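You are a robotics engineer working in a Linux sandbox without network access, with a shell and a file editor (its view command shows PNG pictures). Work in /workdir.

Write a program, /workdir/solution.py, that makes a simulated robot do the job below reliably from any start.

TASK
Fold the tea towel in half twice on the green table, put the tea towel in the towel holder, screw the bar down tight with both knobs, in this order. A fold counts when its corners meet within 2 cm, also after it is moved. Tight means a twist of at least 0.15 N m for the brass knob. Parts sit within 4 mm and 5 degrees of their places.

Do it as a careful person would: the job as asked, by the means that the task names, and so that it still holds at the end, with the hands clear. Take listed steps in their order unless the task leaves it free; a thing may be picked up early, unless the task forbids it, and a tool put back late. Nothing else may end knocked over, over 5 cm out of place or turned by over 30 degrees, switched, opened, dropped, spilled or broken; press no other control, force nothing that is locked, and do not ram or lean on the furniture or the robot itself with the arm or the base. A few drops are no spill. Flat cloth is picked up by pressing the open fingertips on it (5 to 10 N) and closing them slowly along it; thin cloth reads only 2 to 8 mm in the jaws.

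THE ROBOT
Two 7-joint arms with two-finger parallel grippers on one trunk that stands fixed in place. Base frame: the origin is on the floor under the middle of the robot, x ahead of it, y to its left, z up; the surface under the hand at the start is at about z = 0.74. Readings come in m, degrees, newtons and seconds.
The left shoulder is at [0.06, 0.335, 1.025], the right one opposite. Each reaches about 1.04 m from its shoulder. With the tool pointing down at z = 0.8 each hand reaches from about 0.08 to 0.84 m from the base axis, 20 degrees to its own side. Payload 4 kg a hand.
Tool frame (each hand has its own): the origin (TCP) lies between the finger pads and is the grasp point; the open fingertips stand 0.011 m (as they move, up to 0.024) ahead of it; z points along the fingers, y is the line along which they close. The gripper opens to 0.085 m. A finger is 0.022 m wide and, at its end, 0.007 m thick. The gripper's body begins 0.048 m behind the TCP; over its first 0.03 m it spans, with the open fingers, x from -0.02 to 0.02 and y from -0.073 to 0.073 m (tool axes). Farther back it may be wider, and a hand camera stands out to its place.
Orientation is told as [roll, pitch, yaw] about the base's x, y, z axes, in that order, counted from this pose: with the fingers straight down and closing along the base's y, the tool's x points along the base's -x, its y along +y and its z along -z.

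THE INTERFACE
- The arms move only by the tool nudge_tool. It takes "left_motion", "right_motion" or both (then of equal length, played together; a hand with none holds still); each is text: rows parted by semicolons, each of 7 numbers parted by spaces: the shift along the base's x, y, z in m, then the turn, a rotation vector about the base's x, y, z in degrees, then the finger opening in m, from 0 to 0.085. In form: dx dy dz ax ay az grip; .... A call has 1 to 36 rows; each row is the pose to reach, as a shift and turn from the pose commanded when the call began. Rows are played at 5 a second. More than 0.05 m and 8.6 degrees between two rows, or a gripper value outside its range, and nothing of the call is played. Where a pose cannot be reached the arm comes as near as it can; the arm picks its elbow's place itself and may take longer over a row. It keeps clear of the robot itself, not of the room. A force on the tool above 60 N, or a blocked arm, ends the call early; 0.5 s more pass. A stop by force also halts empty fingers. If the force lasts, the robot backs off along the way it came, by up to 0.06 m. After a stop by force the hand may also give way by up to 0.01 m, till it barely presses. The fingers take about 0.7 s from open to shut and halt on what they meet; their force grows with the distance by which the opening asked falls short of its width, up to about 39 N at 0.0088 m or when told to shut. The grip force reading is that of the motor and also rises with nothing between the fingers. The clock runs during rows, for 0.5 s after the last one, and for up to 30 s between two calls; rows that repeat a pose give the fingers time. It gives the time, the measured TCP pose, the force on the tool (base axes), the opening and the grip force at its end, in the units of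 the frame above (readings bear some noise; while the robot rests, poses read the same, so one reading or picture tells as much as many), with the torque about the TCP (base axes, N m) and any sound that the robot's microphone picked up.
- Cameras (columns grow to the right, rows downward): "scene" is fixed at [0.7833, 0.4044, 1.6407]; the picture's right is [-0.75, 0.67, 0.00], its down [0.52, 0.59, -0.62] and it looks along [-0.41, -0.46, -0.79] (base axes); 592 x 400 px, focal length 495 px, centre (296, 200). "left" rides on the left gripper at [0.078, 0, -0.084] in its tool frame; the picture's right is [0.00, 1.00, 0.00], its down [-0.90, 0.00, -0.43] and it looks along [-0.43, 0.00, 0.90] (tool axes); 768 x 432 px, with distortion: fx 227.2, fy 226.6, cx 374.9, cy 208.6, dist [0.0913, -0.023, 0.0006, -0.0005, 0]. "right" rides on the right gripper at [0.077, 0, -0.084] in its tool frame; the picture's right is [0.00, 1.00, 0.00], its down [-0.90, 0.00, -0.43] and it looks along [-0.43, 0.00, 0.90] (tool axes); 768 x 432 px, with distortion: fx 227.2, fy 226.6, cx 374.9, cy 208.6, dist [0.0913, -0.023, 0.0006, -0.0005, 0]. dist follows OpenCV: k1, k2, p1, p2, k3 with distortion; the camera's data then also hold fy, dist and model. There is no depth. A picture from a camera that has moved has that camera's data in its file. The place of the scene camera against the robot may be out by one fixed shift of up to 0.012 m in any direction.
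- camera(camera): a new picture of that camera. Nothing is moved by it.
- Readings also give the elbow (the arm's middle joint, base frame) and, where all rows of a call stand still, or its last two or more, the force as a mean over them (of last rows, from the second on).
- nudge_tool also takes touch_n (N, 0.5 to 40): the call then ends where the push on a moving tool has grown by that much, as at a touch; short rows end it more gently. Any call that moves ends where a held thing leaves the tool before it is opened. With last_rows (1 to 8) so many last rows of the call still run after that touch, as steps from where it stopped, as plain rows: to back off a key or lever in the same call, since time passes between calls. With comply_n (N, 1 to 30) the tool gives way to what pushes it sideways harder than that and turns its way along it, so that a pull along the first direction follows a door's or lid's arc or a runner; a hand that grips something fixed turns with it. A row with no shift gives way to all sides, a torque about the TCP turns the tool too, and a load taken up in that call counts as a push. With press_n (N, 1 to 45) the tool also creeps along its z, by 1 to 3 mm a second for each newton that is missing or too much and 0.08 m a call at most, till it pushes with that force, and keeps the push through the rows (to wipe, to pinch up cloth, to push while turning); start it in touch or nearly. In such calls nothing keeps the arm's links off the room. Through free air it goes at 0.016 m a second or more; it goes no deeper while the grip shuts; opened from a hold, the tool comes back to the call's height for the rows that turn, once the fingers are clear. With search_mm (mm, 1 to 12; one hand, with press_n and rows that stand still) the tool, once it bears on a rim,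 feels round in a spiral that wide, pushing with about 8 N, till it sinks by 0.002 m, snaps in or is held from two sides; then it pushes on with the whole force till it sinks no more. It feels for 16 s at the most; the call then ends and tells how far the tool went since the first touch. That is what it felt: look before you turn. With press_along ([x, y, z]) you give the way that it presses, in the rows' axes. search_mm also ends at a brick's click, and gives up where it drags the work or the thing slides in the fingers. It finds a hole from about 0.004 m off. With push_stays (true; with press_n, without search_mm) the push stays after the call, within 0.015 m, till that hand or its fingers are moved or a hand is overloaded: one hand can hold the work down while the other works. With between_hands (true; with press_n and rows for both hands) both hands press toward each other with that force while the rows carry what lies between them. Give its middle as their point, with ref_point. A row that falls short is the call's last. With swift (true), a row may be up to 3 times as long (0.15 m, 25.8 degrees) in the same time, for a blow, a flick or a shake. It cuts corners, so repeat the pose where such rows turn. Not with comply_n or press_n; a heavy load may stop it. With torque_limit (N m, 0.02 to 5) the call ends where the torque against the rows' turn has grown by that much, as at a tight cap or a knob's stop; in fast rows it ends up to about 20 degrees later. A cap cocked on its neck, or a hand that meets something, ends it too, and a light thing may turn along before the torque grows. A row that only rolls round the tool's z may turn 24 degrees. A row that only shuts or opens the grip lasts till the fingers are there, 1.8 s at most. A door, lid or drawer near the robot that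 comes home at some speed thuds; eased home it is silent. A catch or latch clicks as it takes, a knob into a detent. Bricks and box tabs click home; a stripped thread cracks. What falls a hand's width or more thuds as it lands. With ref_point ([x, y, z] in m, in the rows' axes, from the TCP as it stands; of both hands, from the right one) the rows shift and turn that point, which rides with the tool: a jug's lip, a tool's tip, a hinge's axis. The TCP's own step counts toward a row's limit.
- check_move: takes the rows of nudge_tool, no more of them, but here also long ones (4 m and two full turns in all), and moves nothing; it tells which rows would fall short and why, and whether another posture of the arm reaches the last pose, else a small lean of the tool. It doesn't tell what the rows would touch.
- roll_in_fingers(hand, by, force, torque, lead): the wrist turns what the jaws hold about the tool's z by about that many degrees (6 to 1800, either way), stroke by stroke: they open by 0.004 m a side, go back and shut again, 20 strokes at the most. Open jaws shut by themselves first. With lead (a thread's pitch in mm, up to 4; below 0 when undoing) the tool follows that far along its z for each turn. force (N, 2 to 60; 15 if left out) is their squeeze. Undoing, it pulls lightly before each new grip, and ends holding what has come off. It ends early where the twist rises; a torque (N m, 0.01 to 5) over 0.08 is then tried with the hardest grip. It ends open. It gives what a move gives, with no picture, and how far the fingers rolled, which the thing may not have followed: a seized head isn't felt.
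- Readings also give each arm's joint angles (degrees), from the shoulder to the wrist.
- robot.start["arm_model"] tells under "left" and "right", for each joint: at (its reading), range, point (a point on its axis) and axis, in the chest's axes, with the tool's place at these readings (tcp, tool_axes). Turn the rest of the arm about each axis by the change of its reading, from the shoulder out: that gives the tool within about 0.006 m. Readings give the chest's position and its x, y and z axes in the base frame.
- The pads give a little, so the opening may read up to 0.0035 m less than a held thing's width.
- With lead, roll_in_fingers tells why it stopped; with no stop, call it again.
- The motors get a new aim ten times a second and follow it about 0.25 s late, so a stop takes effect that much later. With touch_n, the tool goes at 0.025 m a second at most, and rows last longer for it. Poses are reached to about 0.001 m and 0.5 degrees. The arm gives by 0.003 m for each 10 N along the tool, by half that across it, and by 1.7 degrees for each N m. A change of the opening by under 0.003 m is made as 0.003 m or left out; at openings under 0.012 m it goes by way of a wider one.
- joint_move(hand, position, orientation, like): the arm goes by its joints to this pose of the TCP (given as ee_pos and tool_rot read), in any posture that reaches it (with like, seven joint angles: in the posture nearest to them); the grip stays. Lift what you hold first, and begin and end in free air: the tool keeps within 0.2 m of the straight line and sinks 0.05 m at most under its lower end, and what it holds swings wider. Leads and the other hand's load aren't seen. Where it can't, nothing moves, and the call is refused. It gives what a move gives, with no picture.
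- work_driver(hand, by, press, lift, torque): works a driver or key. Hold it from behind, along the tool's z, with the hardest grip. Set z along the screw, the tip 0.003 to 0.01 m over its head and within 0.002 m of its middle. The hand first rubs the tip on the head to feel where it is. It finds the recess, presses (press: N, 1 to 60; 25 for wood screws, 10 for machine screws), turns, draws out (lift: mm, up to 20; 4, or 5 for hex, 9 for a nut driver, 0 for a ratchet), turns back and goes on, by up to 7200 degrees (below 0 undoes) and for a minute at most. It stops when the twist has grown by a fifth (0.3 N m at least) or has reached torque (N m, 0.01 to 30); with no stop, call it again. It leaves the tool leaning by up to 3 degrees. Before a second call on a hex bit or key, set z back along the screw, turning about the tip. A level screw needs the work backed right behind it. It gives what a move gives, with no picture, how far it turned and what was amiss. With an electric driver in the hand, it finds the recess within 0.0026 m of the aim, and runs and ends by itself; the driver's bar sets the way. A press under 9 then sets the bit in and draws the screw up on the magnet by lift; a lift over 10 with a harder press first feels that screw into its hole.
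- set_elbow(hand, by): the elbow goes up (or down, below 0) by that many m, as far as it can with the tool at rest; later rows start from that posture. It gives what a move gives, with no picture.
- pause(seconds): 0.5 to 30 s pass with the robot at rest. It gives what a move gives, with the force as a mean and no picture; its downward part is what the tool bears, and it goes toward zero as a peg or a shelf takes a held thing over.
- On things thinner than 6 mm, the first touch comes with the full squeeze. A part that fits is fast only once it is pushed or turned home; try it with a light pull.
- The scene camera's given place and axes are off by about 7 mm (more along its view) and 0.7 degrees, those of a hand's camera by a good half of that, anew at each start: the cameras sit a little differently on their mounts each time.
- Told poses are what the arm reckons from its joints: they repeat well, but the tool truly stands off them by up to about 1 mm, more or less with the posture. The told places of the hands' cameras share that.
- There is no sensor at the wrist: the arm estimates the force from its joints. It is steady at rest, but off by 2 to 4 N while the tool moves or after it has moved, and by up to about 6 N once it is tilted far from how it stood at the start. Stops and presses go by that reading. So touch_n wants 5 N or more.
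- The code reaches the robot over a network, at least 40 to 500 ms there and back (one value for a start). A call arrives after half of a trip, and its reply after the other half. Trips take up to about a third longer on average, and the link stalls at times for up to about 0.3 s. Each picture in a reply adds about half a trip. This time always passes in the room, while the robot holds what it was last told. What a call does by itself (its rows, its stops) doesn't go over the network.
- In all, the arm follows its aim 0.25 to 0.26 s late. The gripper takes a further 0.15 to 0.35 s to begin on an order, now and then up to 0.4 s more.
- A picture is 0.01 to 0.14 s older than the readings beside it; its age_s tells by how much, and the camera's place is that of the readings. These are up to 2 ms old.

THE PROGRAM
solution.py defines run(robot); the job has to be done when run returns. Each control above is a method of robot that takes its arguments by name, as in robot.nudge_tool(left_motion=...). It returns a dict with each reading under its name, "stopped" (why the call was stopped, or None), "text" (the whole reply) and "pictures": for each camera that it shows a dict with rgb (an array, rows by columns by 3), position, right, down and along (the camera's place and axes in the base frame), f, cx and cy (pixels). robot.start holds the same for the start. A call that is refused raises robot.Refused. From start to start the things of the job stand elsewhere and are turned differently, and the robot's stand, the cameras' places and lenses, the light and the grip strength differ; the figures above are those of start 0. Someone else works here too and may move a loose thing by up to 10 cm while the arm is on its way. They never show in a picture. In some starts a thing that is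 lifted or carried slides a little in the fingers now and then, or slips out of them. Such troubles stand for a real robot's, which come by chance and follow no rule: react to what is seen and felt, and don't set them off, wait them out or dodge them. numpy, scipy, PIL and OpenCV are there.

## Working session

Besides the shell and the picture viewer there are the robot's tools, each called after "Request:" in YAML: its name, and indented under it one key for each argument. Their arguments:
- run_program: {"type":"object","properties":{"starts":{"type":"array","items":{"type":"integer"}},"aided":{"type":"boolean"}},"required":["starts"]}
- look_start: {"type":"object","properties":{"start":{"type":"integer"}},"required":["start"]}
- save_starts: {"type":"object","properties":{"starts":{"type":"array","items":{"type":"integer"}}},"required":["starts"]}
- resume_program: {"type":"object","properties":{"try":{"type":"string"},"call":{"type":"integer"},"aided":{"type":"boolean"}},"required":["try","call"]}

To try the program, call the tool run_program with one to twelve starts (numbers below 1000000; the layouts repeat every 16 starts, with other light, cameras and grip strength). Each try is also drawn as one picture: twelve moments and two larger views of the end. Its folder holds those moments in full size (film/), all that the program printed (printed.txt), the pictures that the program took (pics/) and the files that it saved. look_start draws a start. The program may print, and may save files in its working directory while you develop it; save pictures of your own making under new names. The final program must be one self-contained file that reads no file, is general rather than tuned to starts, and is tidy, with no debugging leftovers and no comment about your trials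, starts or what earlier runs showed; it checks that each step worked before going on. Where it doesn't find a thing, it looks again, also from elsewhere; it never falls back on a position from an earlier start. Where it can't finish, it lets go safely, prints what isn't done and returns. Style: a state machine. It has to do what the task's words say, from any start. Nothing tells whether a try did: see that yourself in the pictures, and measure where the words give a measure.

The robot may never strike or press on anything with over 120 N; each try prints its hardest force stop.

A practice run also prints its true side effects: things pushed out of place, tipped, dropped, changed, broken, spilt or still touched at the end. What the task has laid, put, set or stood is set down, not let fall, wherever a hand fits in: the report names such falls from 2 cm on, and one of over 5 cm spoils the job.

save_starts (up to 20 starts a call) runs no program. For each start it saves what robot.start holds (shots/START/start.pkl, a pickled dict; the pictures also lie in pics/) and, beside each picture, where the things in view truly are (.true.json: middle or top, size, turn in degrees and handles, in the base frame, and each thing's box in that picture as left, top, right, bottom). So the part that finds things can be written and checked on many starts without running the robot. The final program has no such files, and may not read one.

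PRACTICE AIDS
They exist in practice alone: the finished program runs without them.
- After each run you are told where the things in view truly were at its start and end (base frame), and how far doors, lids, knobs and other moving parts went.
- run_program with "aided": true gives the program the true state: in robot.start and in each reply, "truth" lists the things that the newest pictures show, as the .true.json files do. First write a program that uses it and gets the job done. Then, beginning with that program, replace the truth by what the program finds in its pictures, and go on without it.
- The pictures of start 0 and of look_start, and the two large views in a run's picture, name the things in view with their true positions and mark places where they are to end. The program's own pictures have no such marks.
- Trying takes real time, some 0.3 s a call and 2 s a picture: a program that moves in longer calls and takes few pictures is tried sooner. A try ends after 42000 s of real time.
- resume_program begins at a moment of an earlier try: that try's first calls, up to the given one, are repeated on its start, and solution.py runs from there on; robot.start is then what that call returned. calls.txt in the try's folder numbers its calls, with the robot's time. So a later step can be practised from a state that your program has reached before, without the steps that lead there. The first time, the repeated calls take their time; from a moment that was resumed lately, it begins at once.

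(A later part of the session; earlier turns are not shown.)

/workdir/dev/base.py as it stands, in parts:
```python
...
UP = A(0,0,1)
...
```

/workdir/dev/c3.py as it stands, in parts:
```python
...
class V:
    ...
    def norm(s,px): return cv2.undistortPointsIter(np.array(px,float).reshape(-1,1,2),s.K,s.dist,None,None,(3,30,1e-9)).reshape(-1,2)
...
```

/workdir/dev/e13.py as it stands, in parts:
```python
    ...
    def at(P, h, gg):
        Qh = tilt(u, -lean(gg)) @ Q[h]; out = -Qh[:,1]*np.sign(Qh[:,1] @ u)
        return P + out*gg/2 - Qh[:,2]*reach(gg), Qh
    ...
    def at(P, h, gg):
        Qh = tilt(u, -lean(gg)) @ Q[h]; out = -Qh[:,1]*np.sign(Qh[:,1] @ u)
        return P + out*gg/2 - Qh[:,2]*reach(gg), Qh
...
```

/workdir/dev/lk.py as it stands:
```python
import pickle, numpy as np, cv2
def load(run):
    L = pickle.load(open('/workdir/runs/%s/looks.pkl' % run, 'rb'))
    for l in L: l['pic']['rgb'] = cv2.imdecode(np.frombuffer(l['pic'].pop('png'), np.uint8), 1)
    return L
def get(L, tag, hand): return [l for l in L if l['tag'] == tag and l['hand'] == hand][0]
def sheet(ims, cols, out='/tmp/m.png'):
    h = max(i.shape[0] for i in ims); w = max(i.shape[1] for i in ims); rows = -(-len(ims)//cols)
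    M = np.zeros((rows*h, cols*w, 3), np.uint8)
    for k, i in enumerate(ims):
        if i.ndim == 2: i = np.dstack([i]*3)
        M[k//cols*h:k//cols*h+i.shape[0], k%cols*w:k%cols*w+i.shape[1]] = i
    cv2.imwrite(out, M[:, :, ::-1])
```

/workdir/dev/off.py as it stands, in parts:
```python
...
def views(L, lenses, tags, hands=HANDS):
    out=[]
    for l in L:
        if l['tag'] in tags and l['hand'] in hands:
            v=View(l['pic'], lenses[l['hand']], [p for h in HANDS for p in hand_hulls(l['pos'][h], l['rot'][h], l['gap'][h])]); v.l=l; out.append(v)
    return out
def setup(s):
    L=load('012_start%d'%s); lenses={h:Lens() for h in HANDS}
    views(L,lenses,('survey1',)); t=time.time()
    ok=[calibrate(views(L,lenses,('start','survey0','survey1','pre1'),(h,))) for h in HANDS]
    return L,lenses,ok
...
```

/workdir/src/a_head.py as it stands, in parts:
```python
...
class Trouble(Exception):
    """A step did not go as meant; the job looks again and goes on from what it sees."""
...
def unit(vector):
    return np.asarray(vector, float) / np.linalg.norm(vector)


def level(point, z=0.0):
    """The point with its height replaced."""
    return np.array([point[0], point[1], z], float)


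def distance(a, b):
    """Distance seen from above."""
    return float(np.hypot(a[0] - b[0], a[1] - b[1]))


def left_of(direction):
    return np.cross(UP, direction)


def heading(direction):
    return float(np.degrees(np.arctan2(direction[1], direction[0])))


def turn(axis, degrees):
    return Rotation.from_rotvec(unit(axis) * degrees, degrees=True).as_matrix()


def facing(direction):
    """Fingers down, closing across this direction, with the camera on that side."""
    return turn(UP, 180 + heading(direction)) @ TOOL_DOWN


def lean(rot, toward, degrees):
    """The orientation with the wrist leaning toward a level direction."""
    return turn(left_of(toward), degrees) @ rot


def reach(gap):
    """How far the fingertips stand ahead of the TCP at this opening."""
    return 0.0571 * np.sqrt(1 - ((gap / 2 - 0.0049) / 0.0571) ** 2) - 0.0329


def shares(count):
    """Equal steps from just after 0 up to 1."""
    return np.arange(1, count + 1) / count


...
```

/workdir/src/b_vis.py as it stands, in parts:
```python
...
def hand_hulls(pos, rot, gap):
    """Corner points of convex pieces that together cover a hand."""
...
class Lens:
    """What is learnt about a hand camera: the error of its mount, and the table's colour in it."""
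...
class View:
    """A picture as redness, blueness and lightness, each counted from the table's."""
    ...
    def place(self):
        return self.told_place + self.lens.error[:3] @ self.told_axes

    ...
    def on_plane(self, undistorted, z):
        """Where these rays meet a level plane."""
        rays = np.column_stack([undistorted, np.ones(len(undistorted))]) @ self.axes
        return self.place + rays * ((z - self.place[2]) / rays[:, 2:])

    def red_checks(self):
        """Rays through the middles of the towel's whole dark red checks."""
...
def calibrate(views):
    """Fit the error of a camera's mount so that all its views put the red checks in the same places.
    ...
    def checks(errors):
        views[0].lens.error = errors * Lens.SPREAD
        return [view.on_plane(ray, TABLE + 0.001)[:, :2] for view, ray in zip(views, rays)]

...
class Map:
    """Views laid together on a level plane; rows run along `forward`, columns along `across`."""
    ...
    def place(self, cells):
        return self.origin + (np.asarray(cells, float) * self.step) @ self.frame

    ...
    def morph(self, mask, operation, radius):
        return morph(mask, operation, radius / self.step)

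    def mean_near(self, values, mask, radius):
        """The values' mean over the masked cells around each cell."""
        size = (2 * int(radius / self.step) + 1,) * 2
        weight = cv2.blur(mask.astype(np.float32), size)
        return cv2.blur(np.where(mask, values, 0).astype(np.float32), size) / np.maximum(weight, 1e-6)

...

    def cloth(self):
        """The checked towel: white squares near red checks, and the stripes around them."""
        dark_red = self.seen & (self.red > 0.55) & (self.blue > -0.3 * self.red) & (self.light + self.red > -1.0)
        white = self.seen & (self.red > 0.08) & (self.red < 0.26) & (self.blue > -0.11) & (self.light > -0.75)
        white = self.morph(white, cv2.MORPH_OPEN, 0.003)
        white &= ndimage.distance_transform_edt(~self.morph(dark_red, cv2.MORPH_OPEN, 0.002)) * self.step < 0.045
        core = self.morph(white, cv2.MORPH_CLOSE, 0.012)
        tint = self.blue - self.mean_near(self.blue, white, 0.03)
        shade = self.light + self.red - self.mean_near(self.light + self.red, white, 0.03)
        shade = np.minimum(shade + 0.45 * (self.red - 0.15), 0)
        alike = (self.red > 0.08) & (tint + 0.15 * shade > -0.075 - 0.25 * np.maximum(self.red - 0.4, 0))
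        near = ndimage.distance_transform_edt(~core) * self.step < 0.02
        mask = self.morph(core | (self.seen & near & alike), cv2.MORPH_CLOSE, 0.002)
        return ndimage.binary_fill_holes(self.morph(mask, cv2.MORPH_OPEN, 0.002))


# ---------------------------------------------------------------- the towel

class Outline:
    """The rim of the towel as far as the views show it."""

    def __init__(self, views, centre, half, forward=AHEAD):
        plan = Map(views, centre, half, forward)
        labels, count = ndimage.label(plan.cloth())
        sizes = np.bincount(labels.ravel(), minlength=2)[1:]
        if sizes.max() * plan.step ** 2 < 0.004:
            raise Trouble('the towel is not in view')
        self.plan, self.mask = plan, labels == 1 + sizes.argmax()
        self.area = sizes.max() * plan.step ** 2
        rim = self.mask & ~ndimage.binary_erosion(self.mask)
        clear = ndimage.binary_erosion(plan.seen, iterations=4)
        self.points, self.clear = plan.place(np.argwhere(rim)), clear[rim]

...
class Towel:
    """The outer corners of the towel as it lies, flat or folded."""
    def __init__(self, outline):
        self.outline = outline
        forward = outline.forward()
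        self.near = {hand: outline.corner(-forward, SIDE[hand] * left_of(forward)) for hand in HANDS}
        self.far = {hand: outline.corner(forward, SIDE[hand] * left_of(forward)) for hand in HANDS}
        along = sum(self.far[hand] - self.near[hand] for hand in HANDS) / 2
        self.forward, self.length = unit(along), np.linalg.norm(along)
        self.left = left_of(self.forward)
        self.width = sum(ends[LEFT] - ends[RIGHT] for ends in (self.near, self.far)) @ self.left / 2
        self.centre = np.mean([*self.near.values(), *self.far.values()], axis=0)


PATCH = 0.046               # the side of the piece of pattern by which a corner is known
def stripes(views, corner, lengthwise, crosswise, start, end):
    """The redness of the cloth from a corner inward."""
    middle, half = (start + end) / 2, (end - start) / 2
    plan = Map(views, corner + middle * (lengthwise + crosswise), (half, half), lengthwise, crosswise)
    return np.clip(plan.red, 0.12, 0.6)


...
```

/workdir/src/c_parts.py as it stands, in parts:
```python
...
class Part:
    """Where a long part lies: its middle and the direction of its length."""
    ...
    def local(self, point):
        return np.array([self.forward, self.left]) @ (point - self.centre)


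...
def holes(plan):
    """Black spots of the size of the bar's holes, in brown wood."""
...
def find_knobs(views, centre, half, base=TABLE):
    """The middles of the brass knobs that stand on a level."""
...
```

```bash
cd /workdir/dev; cat > t6.py <<'E'
from off import *
import itertools
for s in (5,0,8,9):
  L,lenses,ok=setup(s)
  for h in HANDS:
    vs=views(L,lenses,('start','survey0','survey1','pre1'),(h,)); calibrate(vs)
    P=[v.on_plane(v.red_checks(),.741)[:,:2] for v in vs]; o=''
    for i,j in itertools.combinations(range(4),2):
        d,k=cKDTree(P[j]).query(P[i]); m=d<.008
        if m.sum()>3: o+=' %d%d %s/%.1f'%(i,j,np.median(P[i][m]-P[j][k[m]],0)*1000,np.median(d[m])*1000)
    print(s,h,ok,o,[v.l['pic']['age_s'] for v in vs])
E
python3 t6.py
```

```text
5 left [np.True_, np.False_]  01 [0.1 0. ]/0.3 02 [0.1 0.1]/0.3 03 [ 0.2 -0.2]/0.8 12 [ 0.  -0.1]/0.2 13 [ 0.3 -0.2]/0.7 23 [-0.1 -0. ]/0.7 [0.068, 0.086, 0.074, 0.088]
5 right [np.True_, np.False_]  01 [ 0.5 -1.8]/1.8 02 [-0.   0.9]/1.1 03 [ 0.1 -0.1]/0.9 12 [-0.5  1.5]/1.6 13 [-1.   1.6]/1.9 23 [-0.4 -0.1]/1.1 [0.092, 0.072, 0.063, 0.077]
0 left [np.True_, np.True_]  01 [-0.1 -0. ]/0.3 02 [0.  0.1]/0.5 03 [-0.1  0. ]/0.7 12 [ 0.2 -0. ]/0.3 13 [ 0.2 -0.1]/0.5 23 [0.1 0.1]/0.5 [0.106, 0.094, 0.093, 0.103]
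0 right [np.True_, np.True_]  01 [0.2 0.3]/0.4 02 [0.1 0.1]/0.5 03 [ 0.2 -0.1]/0.5 12 [ 0.  -0.2]/0.4 13 [ 0.1 -0.5]/0.6 23 [ 0.1 -0.1]/0.6 [0.108, 0.115, 0.114, 0.1]
8 left [np.True_, np.True_]  01 [-0.1 -0.2]/0.3 02 [-0.1 -0.1]/0.3 03 [-0.3 -0.1]/0.5 12 [0.1 0.1]/0.2 13 [-0.1 -0. ]/0.4 23 [-0.  -0.2]/0.4 [0.027, 0.045, 0.032, 0.037]
8 right [np.True_, np.True_]  01 [-0.1 -0.4]/0.4 02 [-0.   0.1]/0.3 03 [-0.1 -0.2]/0.3 12 [0.  0.2]/0.2 13 [0.1 0.1]/0.2 23 [-0.  -0.2]/0.3 [0.025, 0.03, 0.033, 0.021]
9 left [np.True_, np.True_]  01 [-0.1 -0.1]/0.2 02 [-0.1  0. ]/0.3 03 [-0.1 -0.1]/0.3 12 [0.1 0.1]/0.1 13 [ 0.1 -0. ]/0.2 23 [ 0.1 -0.1]/0.3 [0.049, 0.026, 0.043, 0.035]
9 right [np.True_, np.True_]  01 [-0.1 -0.1]/0.3 02 [-0. -0.]/0.2 03 [0. 0.]/0.2 12 [0.1 0.1]/0.3 13 [-0.   0.1]/0.2 23 [-0.  0.]/0.3 [0.038, 0.042, 0.045, 0.037]
```

```bash
cd /workdir; python3 - <<'E'
p='src/b_vis.py'; s=open(p).read()
i=s.index('    def cloth(self):'); j=s.index('# ---------------------------------------------------------------- the towel')
s=s[:i]+'''    def whites(self):
        """The towel's white squares: pale patches near dark red checks."""
        dark_red = self.seen & (self.red > 0.55) & (self.blue > -0.3 * self.red) & (self.light + self.red > -1.0)
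        pale = self.seen & (self.red > 0.08) & (self.red < 0.26) & (self.blue > -0.11) & (self.light > -0.75)
        return self.morph(pale, cv2.MORPH_OPEN, 0.003) & self.within(self.morph(dark_red, cv2.MORPH_OPEN, 0.002), 0.045)

    def brownness(self, white):
        """How much yellower and darker each cell is than towel cloth of its redness would be."""
        tint = self.blue - self.mean_near(self.blue, white, 0.03)
        shade = self.light + self.red - self.mean_near(self.light + self.red, white, 0.03) + 0.45 * (self.red - 0.15)
        return -tint - 0.15 * np.minimum(shade, 0) - 0.25 * np.maximum(self.red - 0.4, 0)

    def cloth(self, leeway):
        """The towel: its white squares and the stripes around them."""
        white = self.whites()
        core = self.morph(white, cv2.MORPH_CLOSE, 0.012)
        striped = self.seen & self.within(core, 0.026) & (self.red > 0.08) & (self.brownness(white) < leeway)
        mask = self.morph(core | striped, cv2.MORPH_CLOSE, 0.002)
        return ndimage.binary_fill_holes(self.morph(mask, cv2.MORPH_OPEN, 0.002))

    def foreign(self):
        """What is neither table nor towel."""
        white = self.whites()
        other = ~self.within(white, 0.026) | (self.brownness(white) > 0.09)
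        return self.morph(self.seen & (self.red > 0.22) & other, cv2.MORPH_OPEN, 0.004)


'''+s[j:]
s=s.replace('''    def mean_near(self''','''    def within(self, mask, radius):
        return cv2.distanceTransform((~mask).astype(np.uint8), cv2.DIST_L2, 5) * self.step < radius

    def mean_near(self''')
s=s.replace('''    def __init__(self, views, centre, half, forward=AHEAD):
        plan = Map(views, centre, half, forward)
        labels, count = ndimage.label(plan.cloth())
''','''    def __init__(self, views, centre, half, in_tray=False):
        plan = Map(views, centre, half)
        labels, _ = ndimage.label(plan.cloth(0.19 if in_tray else 0.075))
''').replace("        self.area = sizes.max() * plan.step ** 2\n","")
s=s.replace('''        self.centre = np.mean([*self.near.values(), *self.far.values()], axis=0)
''','''        self.corners = np.array([self.near[RIGHT], self.far[RIGHT], self.far[LEFT], self.near[LEFT]])
        self.centre = self.corners.mean(axis=0)

    def clearance(self, point):
        """How far a point lies outside the towel."""
        rim = (1000 * self.corners[:, :2]).astype(np.float32)
        return -cv2.pointPolygonTest(rim, (1000 * point[0], 1000 * point[1]), True) / 1000
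''')
open(p,'w').write(s)
E
cat > src/d_arms.py <<'E'

# ---------------------------------------------------------------- the arms
# A pose is (place of the TCP, orientation, opening); a path is a list of poses.

def tip_pose(tip, rot, toward=AHEAD, tilt=0.0, gap=0.0):
    """The pose that has the shut fingertips at a point and the wrist leaning one way."""
    rot = lean(rot, toward, tilt)
    return tip - TIP * rot[:, 2], rot, gap


def eye_pose(point, height, direction=AHEAD):
    """The pose that has the camera straight over a point and the TCP at a height over the table."""
    return level(point - 0.078 * direction, TABLE + height), facing(direction), WIDE


def shifted(pose, shift, gap=None):
    return pose[0] + shift, pose[1], pose[2] if gap is None else gap


def turn_between(first, second):
    return Rotation.from_matrix(second @ first.T).as_rotvec(degrees=True)


class Arms:
    """Moves the hands and takes pictures with them."""
    CLEAR_HEIGHT = TABLE + 0.11

    def __init__(self, robot):
        self.robot, self.state = robot, robot.start
        self.asked = {hand: min(WIDE, self.gap(hand)) for hand in HANDS}
        self.lenses = {hand: Lens() for hand in HANDS}

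    def pos(self, hand):
        return np.array(self.state[hand + '_ee_pos'], float)

    def rot(self, hand):
        return Rotation.from_euler('xyz', self.state[hand + '_tool_rot'], degrees=True).as_matrix() @ TOOL_DOWN

    def gap(self, hand):
        return float(self.state[hand + '_finger_gap'])

    def tip(self, hand):
        return self.pos(hand) + TIP * self.rot(hand)[:, 2]

    def pose(self, hand):
        return self.pos(hand), self.rot(hand), self.asked[hand]

    def holds(self, hand):
        return self.asked[hand] == 0 and self.gap(hand) > 0.0012

    def play(self, paths, step=0.045, angle=8.0, **options):
        """Play paths together, in rows no longer than the step and angle; returns why they were stopped, if so."""
        rows = {hand: [self.pose(hand)] for hand in paths}
        for index in range(max(map(len, paths.values()))):
            legs = {hand: (rows[hand][-1], path[min(index, len(path) - 1)]) for hand, path in paths.items()}
            count = max(max(np.linalg.norm(b[0] - a[0]) / step, np.linalg.norm(turn_between(a[1], b[1])) / angle, 1)
                        for a, b in legs.values())
            for hand, (a, b) in legs.items():
                rows[hand] += [(a[0] + t * (b[0] - a[0]),
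                                Rotation.from_rotvec(t * turn_between(a[1], b[1]), degrees=True).as_matrix() @ a[1],
                                a[2] + t * (b[2] - a[2])) for t in shares(int(np.ceil(count)))]
        for first in range(1, max(map(len, rows.values())), 36):
            motions = {hand + '_motion': self.as_text(hand, rows[hand][first:first + 36]) for hand in paths}
            self.state = self.robot.nudge_tool(**motions, **options)
            self.asked.update({hand: rows[hand][first:first + 36][-1][2] for hand in paths})
            if self.state['stopped']:
                return self.state['stopped']
        return None

    def as_text(self, hand, rows):
        pos, rot = self.pos(hand), self.rot(hand)
        return '; '.join(' '.join(f'{value:.5f}' for value in (*(p - pos), *turn_between(rot, r), np.clip(g, 0, WIDE)))
                         for p, r, g in rows)

    def follow(self, paths, **options):
        """Play paths that must reach their ends."""
        stopped = self.play(paths, **options)
        if stopped:
            raise Trouble(stopped)
        for hand, path in paths.items():
            if np.linalg.norm(self.pos(hand) - path[-1][0]) > 0.012:
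                raise Trouble(f'the {hand} hand fell short of its aim')

    def move(self, poses, **options):
        self.follow({hand: [pose] for hand, pose in poses.items()}, **options)

    def rise(self, hands, height=CLEAR_HEIGHT):
        low = {hand: [shifted(self.pose(hand), UP * (height - self.pos(hand)[2]))]
               for hand in hands if self.pos(hand)[2] < height - 0.006}
        if low:
            self.follow(low, step=0.03)

    def roll(self, rots):
        """Roll the hands about their fingers toward these orientations, the way that unwinds the wrists."""
        paths = {}
        for hand, rot in rots.items():
            now, goal = (heading(-r[:, 0]) for r in (self.rot(hand), rot))
            unwound = SIDE[hand] * self.state[hand + '_joint angles'][6] + goal - 180
            by = (goal - now - unwound + 180) % 360 - 180 + unwound
            if abs(by) > 40 and self.rot(hand)[2, 2] < -0.999:
                paths[hand] = [(self.pos(hand), turn(self.rot(hand)[:, 2], -by * t) @ self.rot(hand), self.asked[hand])
                               for t in shares(int(abs(by) / 22) + 1)]
        if paths:
            self.follow(paths, angle=23)

    def travel(self, poses):
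        """Go to these poses over the top of everything on the table."""
        self.rise([hand for hand, pose in poses.items() if distance(self.pos(hand), pose[0]) > 0.04])
        self.roll({hand: pose[1] for hand, pose in poses.items() if not self.holds(hand)})
        paths = {}
        for hand, pose in poses.items():
            above = max(0.0, min(self.CLEAR_HEIGHT, self.pos(hand)[2]) - pose[0][2])
            paths[hand] = [shifted(pose, UP * above), pose] if above else [pose]
        self.follow(paths)

    def lower(self, poses, force=7):
        """Go gently to these poses; returns whether a hand met something on the way."""
        stopped = self.play({hand: [pose] for hand, pose in poses.items()}, step=0.005, touch_n=force)
        if stopped and 'left the tool' in stopped:
            raise Trouble(stopped)
        return bool(stopped)

    def press(self, hands, force, rows=7, **options):
        return self.play({hand: [self.pose(hand)] * rows for hand in hands}, press_n=force, **options)

    def jaws(self, hand, *gaps):
        return self.play({hand: [shifted(self.pose(hand), 0, gap) for gap in gaps]})

    def view(self, hand, picture):
        hulls = [hull for h in HANDS for hull in hand_hulls(self.pos(h), self.rot(h), self.gap(h))]
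        return View(picture, self.lenses[hand], hulls)

    def look(self, *hands):
        """Pictures from these hands, taken again until the hand is at rest."""
        views = []
        for hand in hands:
            for _ in range(4):
                before = self.pos(hand), self.rot(hand)
                self.state = self.robot.camera(camera=hand)
                if (np.linalg.norm(self.pos(hand) - before[0]) < 0.0006
                        and np.linalg.norm(turn_between(before[1], self.rot(hand))) < 0.25):
                    break
            views.append(self.view(hand, self.state['pictures'][hand]))
        return views

    def seek(self, what, find, poses, look_here_first=False):
        """Look from these poses, then from around them, until `find` makes something of the views."""
        views, why = [], f'{what} cannot be found'
        shifts = [(0, 0, 0), (0, 0, 0.06), (-0.06, 0, 0.04), (0, 0.06, 0.04), (0.04, -0.05, 0.04)]
        for shift in [None] * look_here_first + shifts:
            try:
                if shift is not None:
                    self.travel({hand: shifted(pose, np.array(shift)) for hand, pose in poses.items()})
                views = self.look(*poses) + views
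                found = find(views)
                if found is not None:
                    return found
            except Trouble as trouble:
                why = str(trouble)
        raise Trouble(why)

E
cat > src/e_cloth.py <<'E'

# ---------------------------------------------------------------- handling cloth

class Pinch:
    """A way to take cloth at an edge: the inner fingertip pins it, the outer one sweeps the edge up against it."""

    def __init__(self, thickness, force, most_lean, spare, least_gap):
        self.thickness, self.force, self.most_lean = thickness, force, most_lean
        self.spare, self.least_gap = spare, least_gap

    def pose(self, pin, inward, rot, gap):
        """The pose with the inner fingertip at the pin and the outer one beside the cloth, lower by its thickness."""
        tilt = min(self.most_lean, np.degrees(np.arcsin(min(1, self.thickness / (gap + 0.007)))))
        rot = lean(rot, -inward, tilt)
        outward = -rot[:, 1] * np.sign(rot[:, 1] @ inward)
        return pin + outward * gap / 2 - rot[:, 2] * reach(gap), rot, gap

    def sweep(self, arms, hand, inward, rot, gaps):
        """Poses for these openings that keep the inner fingertip where it is."""
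        pos, now = arms.pos(hand), arms.rot(hand)
        start = self.pose(0, inward, rot, gaps[0])
        poses = [self.pose(0, inward, rot, max(gap, 0.006)) for gap in gaps[1:]]
        return [(pos + p - start[0], r @ start[1].T @ now, g) for p, r, g in poses]

    def take(self, arms, edges, depths, inward, rots, base=TABLE):
        """Pinch the cloth, each hand at a depth inside its point of the edge."""
        starts = {hand: self.pose(level(edge + depths[hand] * inward, base + self.thickness), inward, rots[hand],
                                  depths[hand] + self.spare) for hand, edge in edges.items()}
        arms.move({hand: shifted(pose, 0.025 * UP) for hand, pose in starts.items()}, step=0.03)
        if arms.lower({hand: shifted(pose, 0.003 * UP) for hand, pose in starts.items()}, force=9):
            if any(arms.pos(hand)[2] > pose[0][2] + 0.009 for hand, pose in starts.items()):
                raise Trouble('something lies under the fingers')
        arms.press(edges, self.force)
        gaps = {hand: pose[2] for hand, pose in starts.items()}
        for _ in range(3):
            count = max(2, round(max(gaps.values()) / 0.004))
            paths = {}
            for hand, gap in gaps.items():
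                # The jaws answer later than the arm, so their orders run ahead of it.
                steps = np.arange(2 * count + 4)
                sweep = self.sweep(arms, hand, inward, rots[hand], gap * np.maximum(1 - steps / 2 / count, 0))
                orders = gap * np.maximum(1 - (steps[1:] // 2 + 1) / count, 0)
                paths[hand] = [shifted(pose, 0, order) for pose, order in zip(sweep, orders)]
            stopped = arms.play(paths)
            gaps = {hand: arms.gap(hand) for hand in edges}
            if not stopped:
                break
        if not all(self.least_gap < gap < 0.018 for gap in gaps.values()):
            self.undo(arms, starts, inward, rots)
            raise Trouble('the fingers did not get the cloth')

    def undo(self, arms, starts, inward, rots):
        """Open the way they shut, so that the edge lies down again."""
        paths = {}
        for hand, start in starts.items():
            path = self.sweep(arms, hand, inward, rots[hand], np.linspace(max(arms.gap(hand), 0.008), start[2], 8))
            paths[hand] = [shifted(pose, 0.003 * UP) for pose in path] + [shifted(path[-1], 0.03 * UP)]
        arms.play(paths, step=0.01)


def lay_path(start, end, toward, rot, tilt, count):
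    """Bring a held edge forward and down, the wrist leaning ahead more and more."""
    forward = (end - start) @ toward * toward
    return [tip_pose(start + (end - start - forward) * t + forward * (1 - (1 - t) ** 1.25), rot, toward, tilt * t)
            for t in shares(count)]


def slip_off_path(tip, toward, rot, tilt, gap, sweep, rise):
    """Open a little, slide the lower finger out from under the edge and come upright."""
    def height(opening, angle):
        return UP * opening / 2 * np.sin(np.radians(angle))

    path = [tip_pose(tip + height(g, tilt), rot, toward, tilt, g) for g in (0.012, 0.018, gap, gap)]
    path += [tip_pose(tip + toward * sweep * t + UP * rise * t + height(gap, tilt * (1 - t)),
                      rot, toward, tilt * (1 - t), gap) for t in shares(6)]
    return path + [tip_pose(tip + toward * sweep + UP * z, rot, gap=gap) for z in (0.015, 0.04, 0.07, 0.1)]


def lift_off_path(tip, toward, rot, tilt, gap=0.034):
    """Open with the lower finger at rest, and lift straight up."""
    back = UP * np.sin(np.radians(tilt)) - toward * np.cos(np.radians(tilt))
    path = [tip_pose(tip + back * (g - 0.006) / 2, rot, toward, tilt, g) for g in (0.014, 0.022, gap, gap, gap)]
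    opened = tip + back * (gap - 0.006) / 2
    path += [tip_pose(opened + UP * z, rot, toward, tilt, gap) for z in (0.006, 0.012, 0.02, 0.03, 0.045, 0.06)]
    return path + [tip_pose(tip + UP * 0.11, rot, gap=gap)]

E
cat > src/f_job.py <<'E'

# ---------------------------------------------------------------- the job

ONE_LAYER = Pinch(thickness=0.002, force=8, most_lean=2.5, spare=0.008, least_gap=0.0012)
TWO_LAYERS = Pinch(thickness=0.0028, force=8, most_lean=7, spare=0.008, least_gap=0.0012)
FOUR_LAYERS = Pinch(thickness=0.005, force=10, most_lean=16, spare=0.012, least_gap=0.0012)
FIRST_DEPTH, FIRST_INSET, FIRST_SHIFT = 0.039, 0.036, 0.0
SECOND_DEPTH = {LEFT: 0.040, RIGHT: 0.046}
SECOND_INSET = {LEFT: 0.028, RIGHT: 0.022}
SECOND_OVER = 0.006
STOW_DEPTH, STOW_SHARE = 0.030, 0.32
NEAT, MEETING = 0.011, 0.02
GRASP_HEIGHT = 0.027        # of the TCP over what a bar or knob stands on
TIGHT = 0.25                # N m
WORK_CENTRE, WORK_HALF = np.array([0.6, -0.04, TABLE + 0.001]), (0.3, 0.42)


class Job:
    """The state machine. Each state looks, acts, checks, and returns the state that comes next."""
    TRIES = 4

    def __init__(self, robot):
        self.arms = Arms(robot)
        self.views = {hand: [self.arms.view(hand, robot.start['pictures'][hand])] for hand in HANDS}
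        self.to_do = ['fold the towel once', 'fold the towel twice', 'put the towel in the holder', 'lay the bar on',
                      'tighten the first knob', 'tighten the second knob']
        self.flaws = []
        self.flat = self.patches = self.holder = None
        self.free_ends = [-1, 1]

    def run(self):
        state, troubles = self.survey, 0
        while state:
            try:
                state, troubles = state(), 0
            except (Trouble, self.arms.robot.Refused) as trouble:
                troubles += 1
                print(f'{state.__name__}: {trouble}')
                self.let_go()
                if troubles == self.TRIES:
                    break
        self.withdraw()
        for step in self.to_do + self.flaws:
            print('Not done:', step)
        if not self.to_do + self.flaws:
            print('The job is done.')

    def done(self):
        print('Done:', self.to_do.pop(0))

    def let_go(self):
        """Set down whatever the hands hold, open them and lift them clear."""
        arms = self.arms
        for hand in HANDS:
            try:
                if arms.holds(hand):
                    arms.lower({hand: shifted(arms.pose(hand), UP * (TABLE + 0.004 - arms.tip(hand)[2]))})
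                if arms.asked[hand] < 0.03:
                    arms.jaws(hand, *[min(WIDE, arms.gap(hand) + 0.02)] * 4)
                arms.rise([hand], TABLE + 0.14)
            except (Trouble, arms.robot.Refused) as trouble:
                print(f'letting go: {trouble}')

    def withdraw(self):
        try:
            for hand in HANDS:
                self.arms.travel({hand: eye_pose(np.array([0.55, 0.22 * SIDE[hand], 0]), 0.24)})
        except (Trouble, self.arms.robot.Refused) as trouble:
            print(f'withdrawing: {trouble}')

    # ------------------------------------------------------------ looking

    def overview(self):
        """Poses from which the two cameras together see the whole work area."""
        return {LEFT: eye_pose(np.array([0.58, 0.26, 0]), 0.21, LEFTWARD),
                RIGHT: eye_pose(np.array([0.58, -0.14, 0]), 0.21, -LEFTWARD)}

    def find_towel(self, length, width, poses=None, base=TABLE, near=WORK_CENTRE):
        """The towel, which has to show about this size."""
        def find(views):
            half = WORK_HALF if near is WORK_CENTRE else (0.2, 0.2)
            towel = Towel(Outline(views, level(near, base + 0.002), half, in_tray=base > TABLE))
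            if length and max(abs(towel.length - length), abs(towel.width - width)) > 0.04:
                raise Trouble('the towel does not lie as it should')
            towel.views = views
            return towel

        return self.arms.seek('the towel', find, poses or self.overview(), look_here_first=True)

    def find_bar(self):
        def find(views):
            for height in (0, END_WALL / 2, END_WALL):
                bar = find_bar(views, WORK_CENTRE, WORK_HALF, TABLE + BAR_HEIGHT + height)
                if bar:
                    eye = views[0].place
                    bar.centre = eye + (bar.centre - eye) * STUD_SPAN / bar.span
                    return bar
            return None

        self.arms.travel({LEFT: self.overview()[LEFT]})
        bar = self.arms.seek('the bar', find, {RIGHT: eye_pose(np.array([0.53, -0.16, 0]), 0.2, -LEFTWARD)})
        if bar.centre[2] < TABLE + BAR_HEIGHT + 0.008:
            bar = find_bar(self.arms.look(RIGHT), bar.centre, (0.2, 0.2), TABLE + BAR_HEIGHT) or bar
        return bar

    def find_holder(self):
        rough = self.arms.seek('the holder', lambda views: find_holder(views, WORK_CENTRE, WORK_HALF),
                               {RIGHT: eye_pose(np.array([0.53, -0.3, 0]), 0.22, -LEFTWARD)})
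        self.holder = Part(*[self.find_stud(rough.at(end * STUD_SPAN / 2), END_WALL) for end in (-1, 1)])
        if abs(self.holder.span - STUD_SPAN) > 0.005:
            raise Trouble('the studs do not show where they should')
        return self.holder

    def find_stud(self, near, base):
        """A stud, seen from straight above it."""
        for _ in range(3):
            stud = self.arms.seek('a stud', lambda views: find_stud(views[0], near, TABLE + base),
                                  {RIGHT: eye_pose(near, 0.115)})
            if distance(stud, self.arms.pos(RIGHT) + 0.078 * AHEAD) < 0.009:
                break
            near = stud
        return stud

    # ------------------------------------------------------------ states

    def survey(self):
        """Find the flat towel, calibrate the cameras on its checks and learn the pattern at its corners."""
        arms = self.arms
        for poses in ({hand: eye_pose(np.array([0.63, 0.04 + 0.13 * SIDE[hand], 0]), 0.19) for hand in HANDS},
                      self.overview()):
            arms.travel(poses)
            for hand in HANDS:
                self.views[hand] += arms.look(hand)
        towel = Towel(Outline(self.views[LEFT] + self.views[RIGHT], WORK_CENTRE, WORK_HALF))
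        arms.travel({hand: eye_pose(towel.near[hand] + 0.03 * towel.forward + 0.03 * SIDE[hand] * towel.left, 0.11,
                                    SIDE[hand] * towel.left) for hand in HANDS})
        views, self.views = self.views, {hand: [] for hand in HANDS}
        for hand in HANDS:
            views[hand] += arms.look(hand)
            if not calibrate(views[hand]) and not calibrate(views[hand][1:]):
                raise Trouble(f'the views of the {hand} camera do not agree')
        views = views[LEFT][-3:] + views[RIGHT][-3:]
        self.flat = towel = Towel(Outline(views, WORK_CENTRE, WORK_HALF))
        self.patches = {(end, hand): stripes(views, corners[hand], sign * towel.forward, -SIDE[hand] * towel.left,
                                             0.002, 0.002 + PATCH)
                        for end, corners, sign in (('near', towel.near, 1), ('far', towel.far, -1)) for hand in HANDS}
        return self.fold_once

    def fold_once(self):
        """Carry the near edge onto the far one."""
        arms, depth = self.arms, FIRST_DEPTH
        towel = self.find_towel(self.flat.length, self.flat.width)
        if self.clear_away(towel, 0.002):
            return self.fold_once
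        forward = towel.forward
        outward = {hand: SIDE[hand] * towel.left for hand in HANDS}
        rots = {hand: facing(outward[hand]) for hand in HANDS}
        arms.travel({hand: tip_pose(level(towel.near[hand] + 0.015 * forward - FIRST_INSET * outward[hand], TABLE + 0.05),
                                    rots[hand], gap=depth + ONE_LAYER.spare) for hand in HANDS})
        edges = {}
        for hand in HANDS:
            outline = Outline(arms.look(hand), level(towel.near[hand], TABLE + 0.001), (0.12, 0.12))
            corner = outline.corner(-forward, outward[hand])
            if distance(corner, towel.near[hand]) > 0.012:
                raise Trouble('the towel has moved')
            edges[hand] = corner - FIRST_INSET * outward[hand]
        ONE_LAYER.take(arms, edges, dict.fromkeys(HANDS, depth), forward, rots)

        # The lift draws the towel toward the robot and away from the loose parts.
        height = towel.length / 2 - depth + 0.02
        rise = [-0.063 * t * t * forward + 0.03 * min(1, 1.5 * t) * towel.left + height * t * UP for t in shares(12)]
        self.lift_edge({hand: rise for hand in HANDS}, forward, rots)
        below = {hand: self.corner_below(hand, forward, outward[hand], towel.length / 2) for hand in HANDS}
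        ends = {hand: level(below[hand] - (depth - 0.007) * forward - FIRST_INSET * outward[hand]
                            + FIRST_SHIFT * towel.left, TABLE + 0.008) for hand in HANDS}
        arms.play({hand: lay_path(arms.tip(hand), ends[hand], forward, rots[hand], 17, 16) for hand in HANDS})
        arms.play({hand: slip_off_path(arms.tip(hand), forward, rots[hand], 17, 0.024, 0.04, 0.004) for hand in HANDS})
        self.below = below
        return self.check_first_fold

    def check_first_fold(self):
        towel = self.find_towel(self.flat.length / 2, self.flat.width)
        for hand in HANDS:
            top = top_corner(towel.views, self.patches['near', hand], towel.far[hand] + 0.002 * UP,
                             -towel.forward, -SIDE[hand] * towel.left)
            print(f'First fold: the {hand} corners are {1000 * distance(top, self.below[hand]):.0f} mm apart.')
        self.towel = towel
        self.done()
        return self.fold_twice

    def fold_twice(self):
        """Carry the right edge onto the left one; the left hand takes its far end."""
        arms = self.arms
        towel, self.towel = self.towel or self.find_towel(self.flat.length / 2, self.flat.width), None
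        if self.clear_away(towel, 0.025):
            return self.fold_twice
        toward = towel.left
        outward = {LEFT: towel.forward, RIGHT: -towel.forward}
        rots = dict.fromkeys(HANDS, facing(towel.forward))
        corners = {LEFT: towel.far[RIGHT], RIGHT: towel.near[RIGHT]}
        hover = {hand: tip_pose(level(corners[hand] - SECOND_INSET[hand] * outward[hand] - 0.04 * towel.forward
                                      + 0.015 * toward, TABLE + 0.06), rots[hand], gap=WIDE) for hand in HANDS}
        arms.travel({LEFT: shifted(hover[LEFT], 0.2 * toward + 0.04 * UP), RIGHT: hover[RIGHT]})
        arms.move(hover)
        edges = {}
        for hand in HANDS:
            outline = Outline(arms.look(hand), level(corners[hand], TABLE + 0.002), (0.12, 0.12))
            corner = outline.corner(outward[hand], -toward)
            if distance(corner, corners[hand]) > 0.015:
                raise Trouble('the towel has moved')
            edges[hand] = outline.edge(corner - SECOND_INSET[hand] * outward[hand], -toward)[0]
        TWO_LAYERS.take(arms, edges, SECOND_DEPTH, toward, rots)

        self.lift_edge({hand: [(-0.045 * toward + (towel.width / 2 - SECOND_DEPTH[hand] + 0.012) * UP) * t
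                               for t in shares(9)] for hand in HANDS}, toward, rots)
        below = {hand: self.corner_below(hand, toward, outward[hand], towel.width / 2) for hand in HANDS}
        ends = {hand: level(below[hand] - (SECOND_DEPTH[hand] - SECOND_OVER) * toward
                            - SECOND_INSET[hand] * outward[hand], TABLE + 0.011) for hand in HANDS}
        # The hands keep their distance, so that the edge is neither stretched nor slack.
        span = (arms.tip(LEFT) - arms.tip(RIGHT)) @ towel.forward
        ends[RIGHT] += ((ends[LEFT] - ends[RIGHT]) @ towel.forward - span) * towel.forward
        arms.play({hand: lay_path(arms.tip(hand), ends[hand], toward, rots[hand], 22, 12) for hand in HANDS})
        arms.play({hand: lift_off_path(arms.tip(hand), toward, rots[hand], 22) for hand in HANDS})
        return self.check_second_fold

    def check_second_fold(self):
        towel = self.find_towel(self.flat.length / 2, self.flat.width / 2)
        top = self.top_corner(towel)
        print(f'Second fold: the corners are {1000 * distance(top, towel.far[LEFT]):.0f} mm apart.')
        self.done()
        return self.stow

    def stow(self):
        """Take the folded towel at its crease and draw it over the holder's side wall into the tray."""
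        arms = self.arms
        arms.travel({LEFT: eye_pose(np.array([0.62, 0.26, 0]), 0.2)})
        holder = self.find_holder()
        rough = self.find_towel(self.flat.length / 2, self.flat.width / 2,
                                {LEFT: eye_pose(np.array([0.62, 0.2, 0]), 0.2), RIGHT: eye_pose(np.array([0.6, -0.04, 0]), 0.2)})
        if self.clear_away(rough, 0.028, way_to=holder):
            return self.stow
        crease = rough.near[RIGHT] + STOW_SHARE * (rough.far[RIGHT] - rough.near[RIGHT])
        base = TABLE + TRAY_FLOOR * (holder.local(crease)[1] < TRAY_WIDTH / 2)
        rot = facing(rough.forward)
        arms.travel({LEFT: eye_pose(level(crease) + 0.14 * AHEAD + 0.24 * LEFTWARD, 0.2),
                     RIGHT: tip_pose(level(crease - 0.04 * rough.forward, base + 0.065), rot, gap=WIDE)})
        outline = Outline(arms.look(RIGHT), level(crease, base + 0.003), (0.12, 0.12), in_tray=base > TABLE)
        edge, outward = outline.edge(crease, -rough.left, -0.025, 0.025)
        if distance(edge, crease) > 0.02:
            raise Trouble('the towel has moved')
        FOUR_LAYERS.take(arms, {RIGHT: edge}, {RIGHT: STOW_DEPTH}, rough.left, {RIGHT: rot}, base)

        start, offset = arms.tip(RIGHT), -holder.local(rough.centre)[0]
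        along, left, yaw = holder.local(start)[0] + offset, holder.local(start)[1] - 0.05, heading(holder.forward) - 7

        def carry(left, height, tilt):
            forward = turn(UP, yaw) @ AHEAD
            return tip_pose(holder.at(along, left, TABLE + height), facing(forward), -left_of(forward), tilt)

        def trailing_edge(height):
            def find(views):
                outline = Outline(views, level(arms.tip(RIGHT) + 0.1 * holder.left, TABLE + height), (0.22, 0.15))
                forward = outline.forward()
                return Part(*[outline.corner(end * forward, left_of(forward)) for end in (-1, 1)])

            edge = arms.seek('the edge of the towel', find, {LEFT: watch})
            return holder.local(edge.centre), heading(edge.forward) - heading(holder.forward)

        watch = eye_pose(holder.at(0.085, 0.29), 0.2)
        arms.follow({RIGHT: [tip_pose(start + (offset * holder.forward - 0.05 * holder.left + 0.055 * UP) * t, rot,
                                      -rough.left, 16 + 14 * t) for t in shares(8)]})
        arms.move({RIGHT: carry(min(left, TRAY_WIDTH / 2), 0.06, 30)}, step=0.015)
        middle, askew = trailing_edge(0.012)
        yaw = heading(holder.forward) + np.clip(yaw - heading(holder.forward) - askew, -22, 10)
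        along += np.clip(-middle[0] - 0.002 * askew, -0.02, 0.02)
        left = max(-0.065, holder.local(arms.tip(RIGHT))[1] + 0.078 - middle[1]) + 0.03
        arms.move({RIGHT: carry(max(left, min(0.035, holder.local(arms.tip(RIGHT))[1])), 0.055, 30)}, step=0.012)
        arms.move({RIGHT: carry(left, 0.035, 25)}, step=0.01)
        middle, askew = trailing_edge(0.018)
        yaw = heading(holder.forward) + np.clip(yaw - heading(holder.forward) - askew, -22, 10)
        left = max(-0.085, left + min(0, 0.073 - middle[1]))
        arms.play({RIGHT: [carry(left, 0.026, 25)]}, step=0.008)
        forward = turn(UP, yaw) @ AHEAD
        arms.play({RIGHT: slip_off_path(arms.tip(RIGHT), -left_of(forward), facing(forward), 25, 0.02, 0.006, 0.008)})
        return self.check_stowed

    def check_stowed(self):
        holder = self.holder
        self.arms.travel({LEFT: eye_pose(holder.at(0.085, 0.42), 0.2)})
        poses = {RIGHT: eye_pose(holder.at(0.07), 0.19, holder.forward)}
        self.arms.travel(poses)
        towel = self.find_towel(None, None, poses, TABLE + TRAY_FLOOR, holder.centre)
        beyond = max((np.abs(holder.local(corner)) - (TRAY_LENGTH / 2, TRAY_WIDTH / 2)).max() for corner in towel.corners)
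        print(f'The towel is {-1000 * beyond:.0f} mm inside the walls.')
        if beyond > 0.01:
            return self.stow
        self.towel = towel
        self.done()
        return self.tidy

    def tidy(self):
        """Stroke the top layer back into place if the move has shifted it."""
        arms, towel = self.arms, self.towel
        forward, corner = towel.forward, towel.far[LEFT]

        def measure(views):
            outer = Outline(views, level(corner - 0.04 * (forward + towel.left), corner[2] + 0.002), (0.13, 0.13),
                            in_tray=True).corner(forward, towel.left)
            return outer, top_corner(views, self.patches['far', RIGHT], outer + 0.003 * UP, -forward, -towel.left)

        for strokes_left in (2, 1, 0):
            outer, top = arms.seek('the corners', measure, {RIGHT: eye_pose(corner - 0.012 * (forward + towel.left), 0.12, forward)})
            print(f'In the holder the corners are {1000 * distance(top, outer):.0f} mm apart.')
            if distance(top, outer) < NEAT or not strokes_left:
                break
            self.stroke(outer, top, forward)
        if distance(top, outer) > MEETING:
            self.flaws.append('keep the corners of the towel together')
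        return self.lay_bar

    def stroke(self, outer, top, forward):
        arms, rot = self.arms, facing(forward)
        start = level(top - 0.035 * forward - 0.03 * left_of(forward), TABLE + TRAY_FLOOR + 0.006)
        stroke = level(outer - top) * min(0.04, distance(outer, top) - 0.004) / distance(outer, top)
        arms.travel({RIGHT: tip_pose(start + 0.03 * UP, rot)})
        arms.move({RIGHT: tip_pose(start, rot)}, step=0.012)
        arms.press([RIGHT], 3, rows=5)
        pose = arms.pose(RIGHT)
        arms.play({RIGHT: [shifted(pose, stroke * t) for t in shares(8)]
                   + [shifted(pose, stroke + z * UP) for z in (0.005, 0.015, 0.035)]})

    def lay_bar(self):
        """Put the bar over both studs."""
        arms = self.arms
        holder = self.find_holder()
        bar = self.find_bar()
        self.take_bar(bar)
        slide, drop, pitch = self.bar_in_hand(bar)
        rot = turn(holder.left, -pitch) @ facing(holder.forward)
        seat = TABLE + END_WALL + GRASP_HEIGHT + drop
        above = holder.at(-slide, 0, TABLE + STUD_TOP + GRASP_HEIGHT + drop + 0.006), rot, 0.0
        arms.move({RIGHT: shifted(above, 0.012 * UP)}, step=0.03)
        arms.move({RIGHT: above})
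        arms.lower({RIGHT: (level(above[0], seat - 0.008), rot, 0.0)})
        if arms.pos(RIGHT)[2] > seat + 0.006:
            arms.press([RIGHT], 8, search_mm=5)
            arms.lower({RIGHT: (level(arms.pos(RIGHT), seat - 0.008), arms.rot(RIGHT), 0.0)})
        if arms.pos(RIGHT)[2] > seat + 0.006:
            self.park_bar()
            raise Trouble('the bar did not go over the studs')
        self.release(RIGHT)
        self.done()
        return self.fit_knob

    def fit_knob(self):
        """Set a knob on the next free stud and screw it down while the left hand holds the holder still."""
        arms, end = self.arms, self.free_ends[0]
        knob, others = self.find_loose_knob()
        self.steady_holder(end)
        stud = self.find_stud(self.holder.at(end * STUD_SPAN / 2), END_WALL + BAR_HEIGHT)
        self.take_knob(knob, others)
        top = TABLE + STUD_TOP + GRASP_HEIGHT
        above = level(stud, top + 0.006), facing(AHEAD), 0.0
        arms.travel({RIGHT: shifted(above, 0.012 * UP)})
        arms.move({RIGHT: above})
        arms.lower({RIGHT: shifted(above, -0.02 * UP)}, force=5)
        if arms.pos(RIGHT)[2] > top - 0.003:
            arms.press([RIGHT], 8, search_mm=6)
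        if arms.pos(RIGHT)[2] > top - 0.002:
            self.park_knob()
            raise Trouble('the knob did not go onto the stud')
        self.screw_down()
        self.release(RIGHT)
        arms.rise([LEFT])
        self.free_ends.pop(0)
        self.done()
        return self.fit_knob if self.free_ends else None

    # ------------------------------------------------------------ steps with the towel

    def lift_edge(self, shifts, toward, rots):
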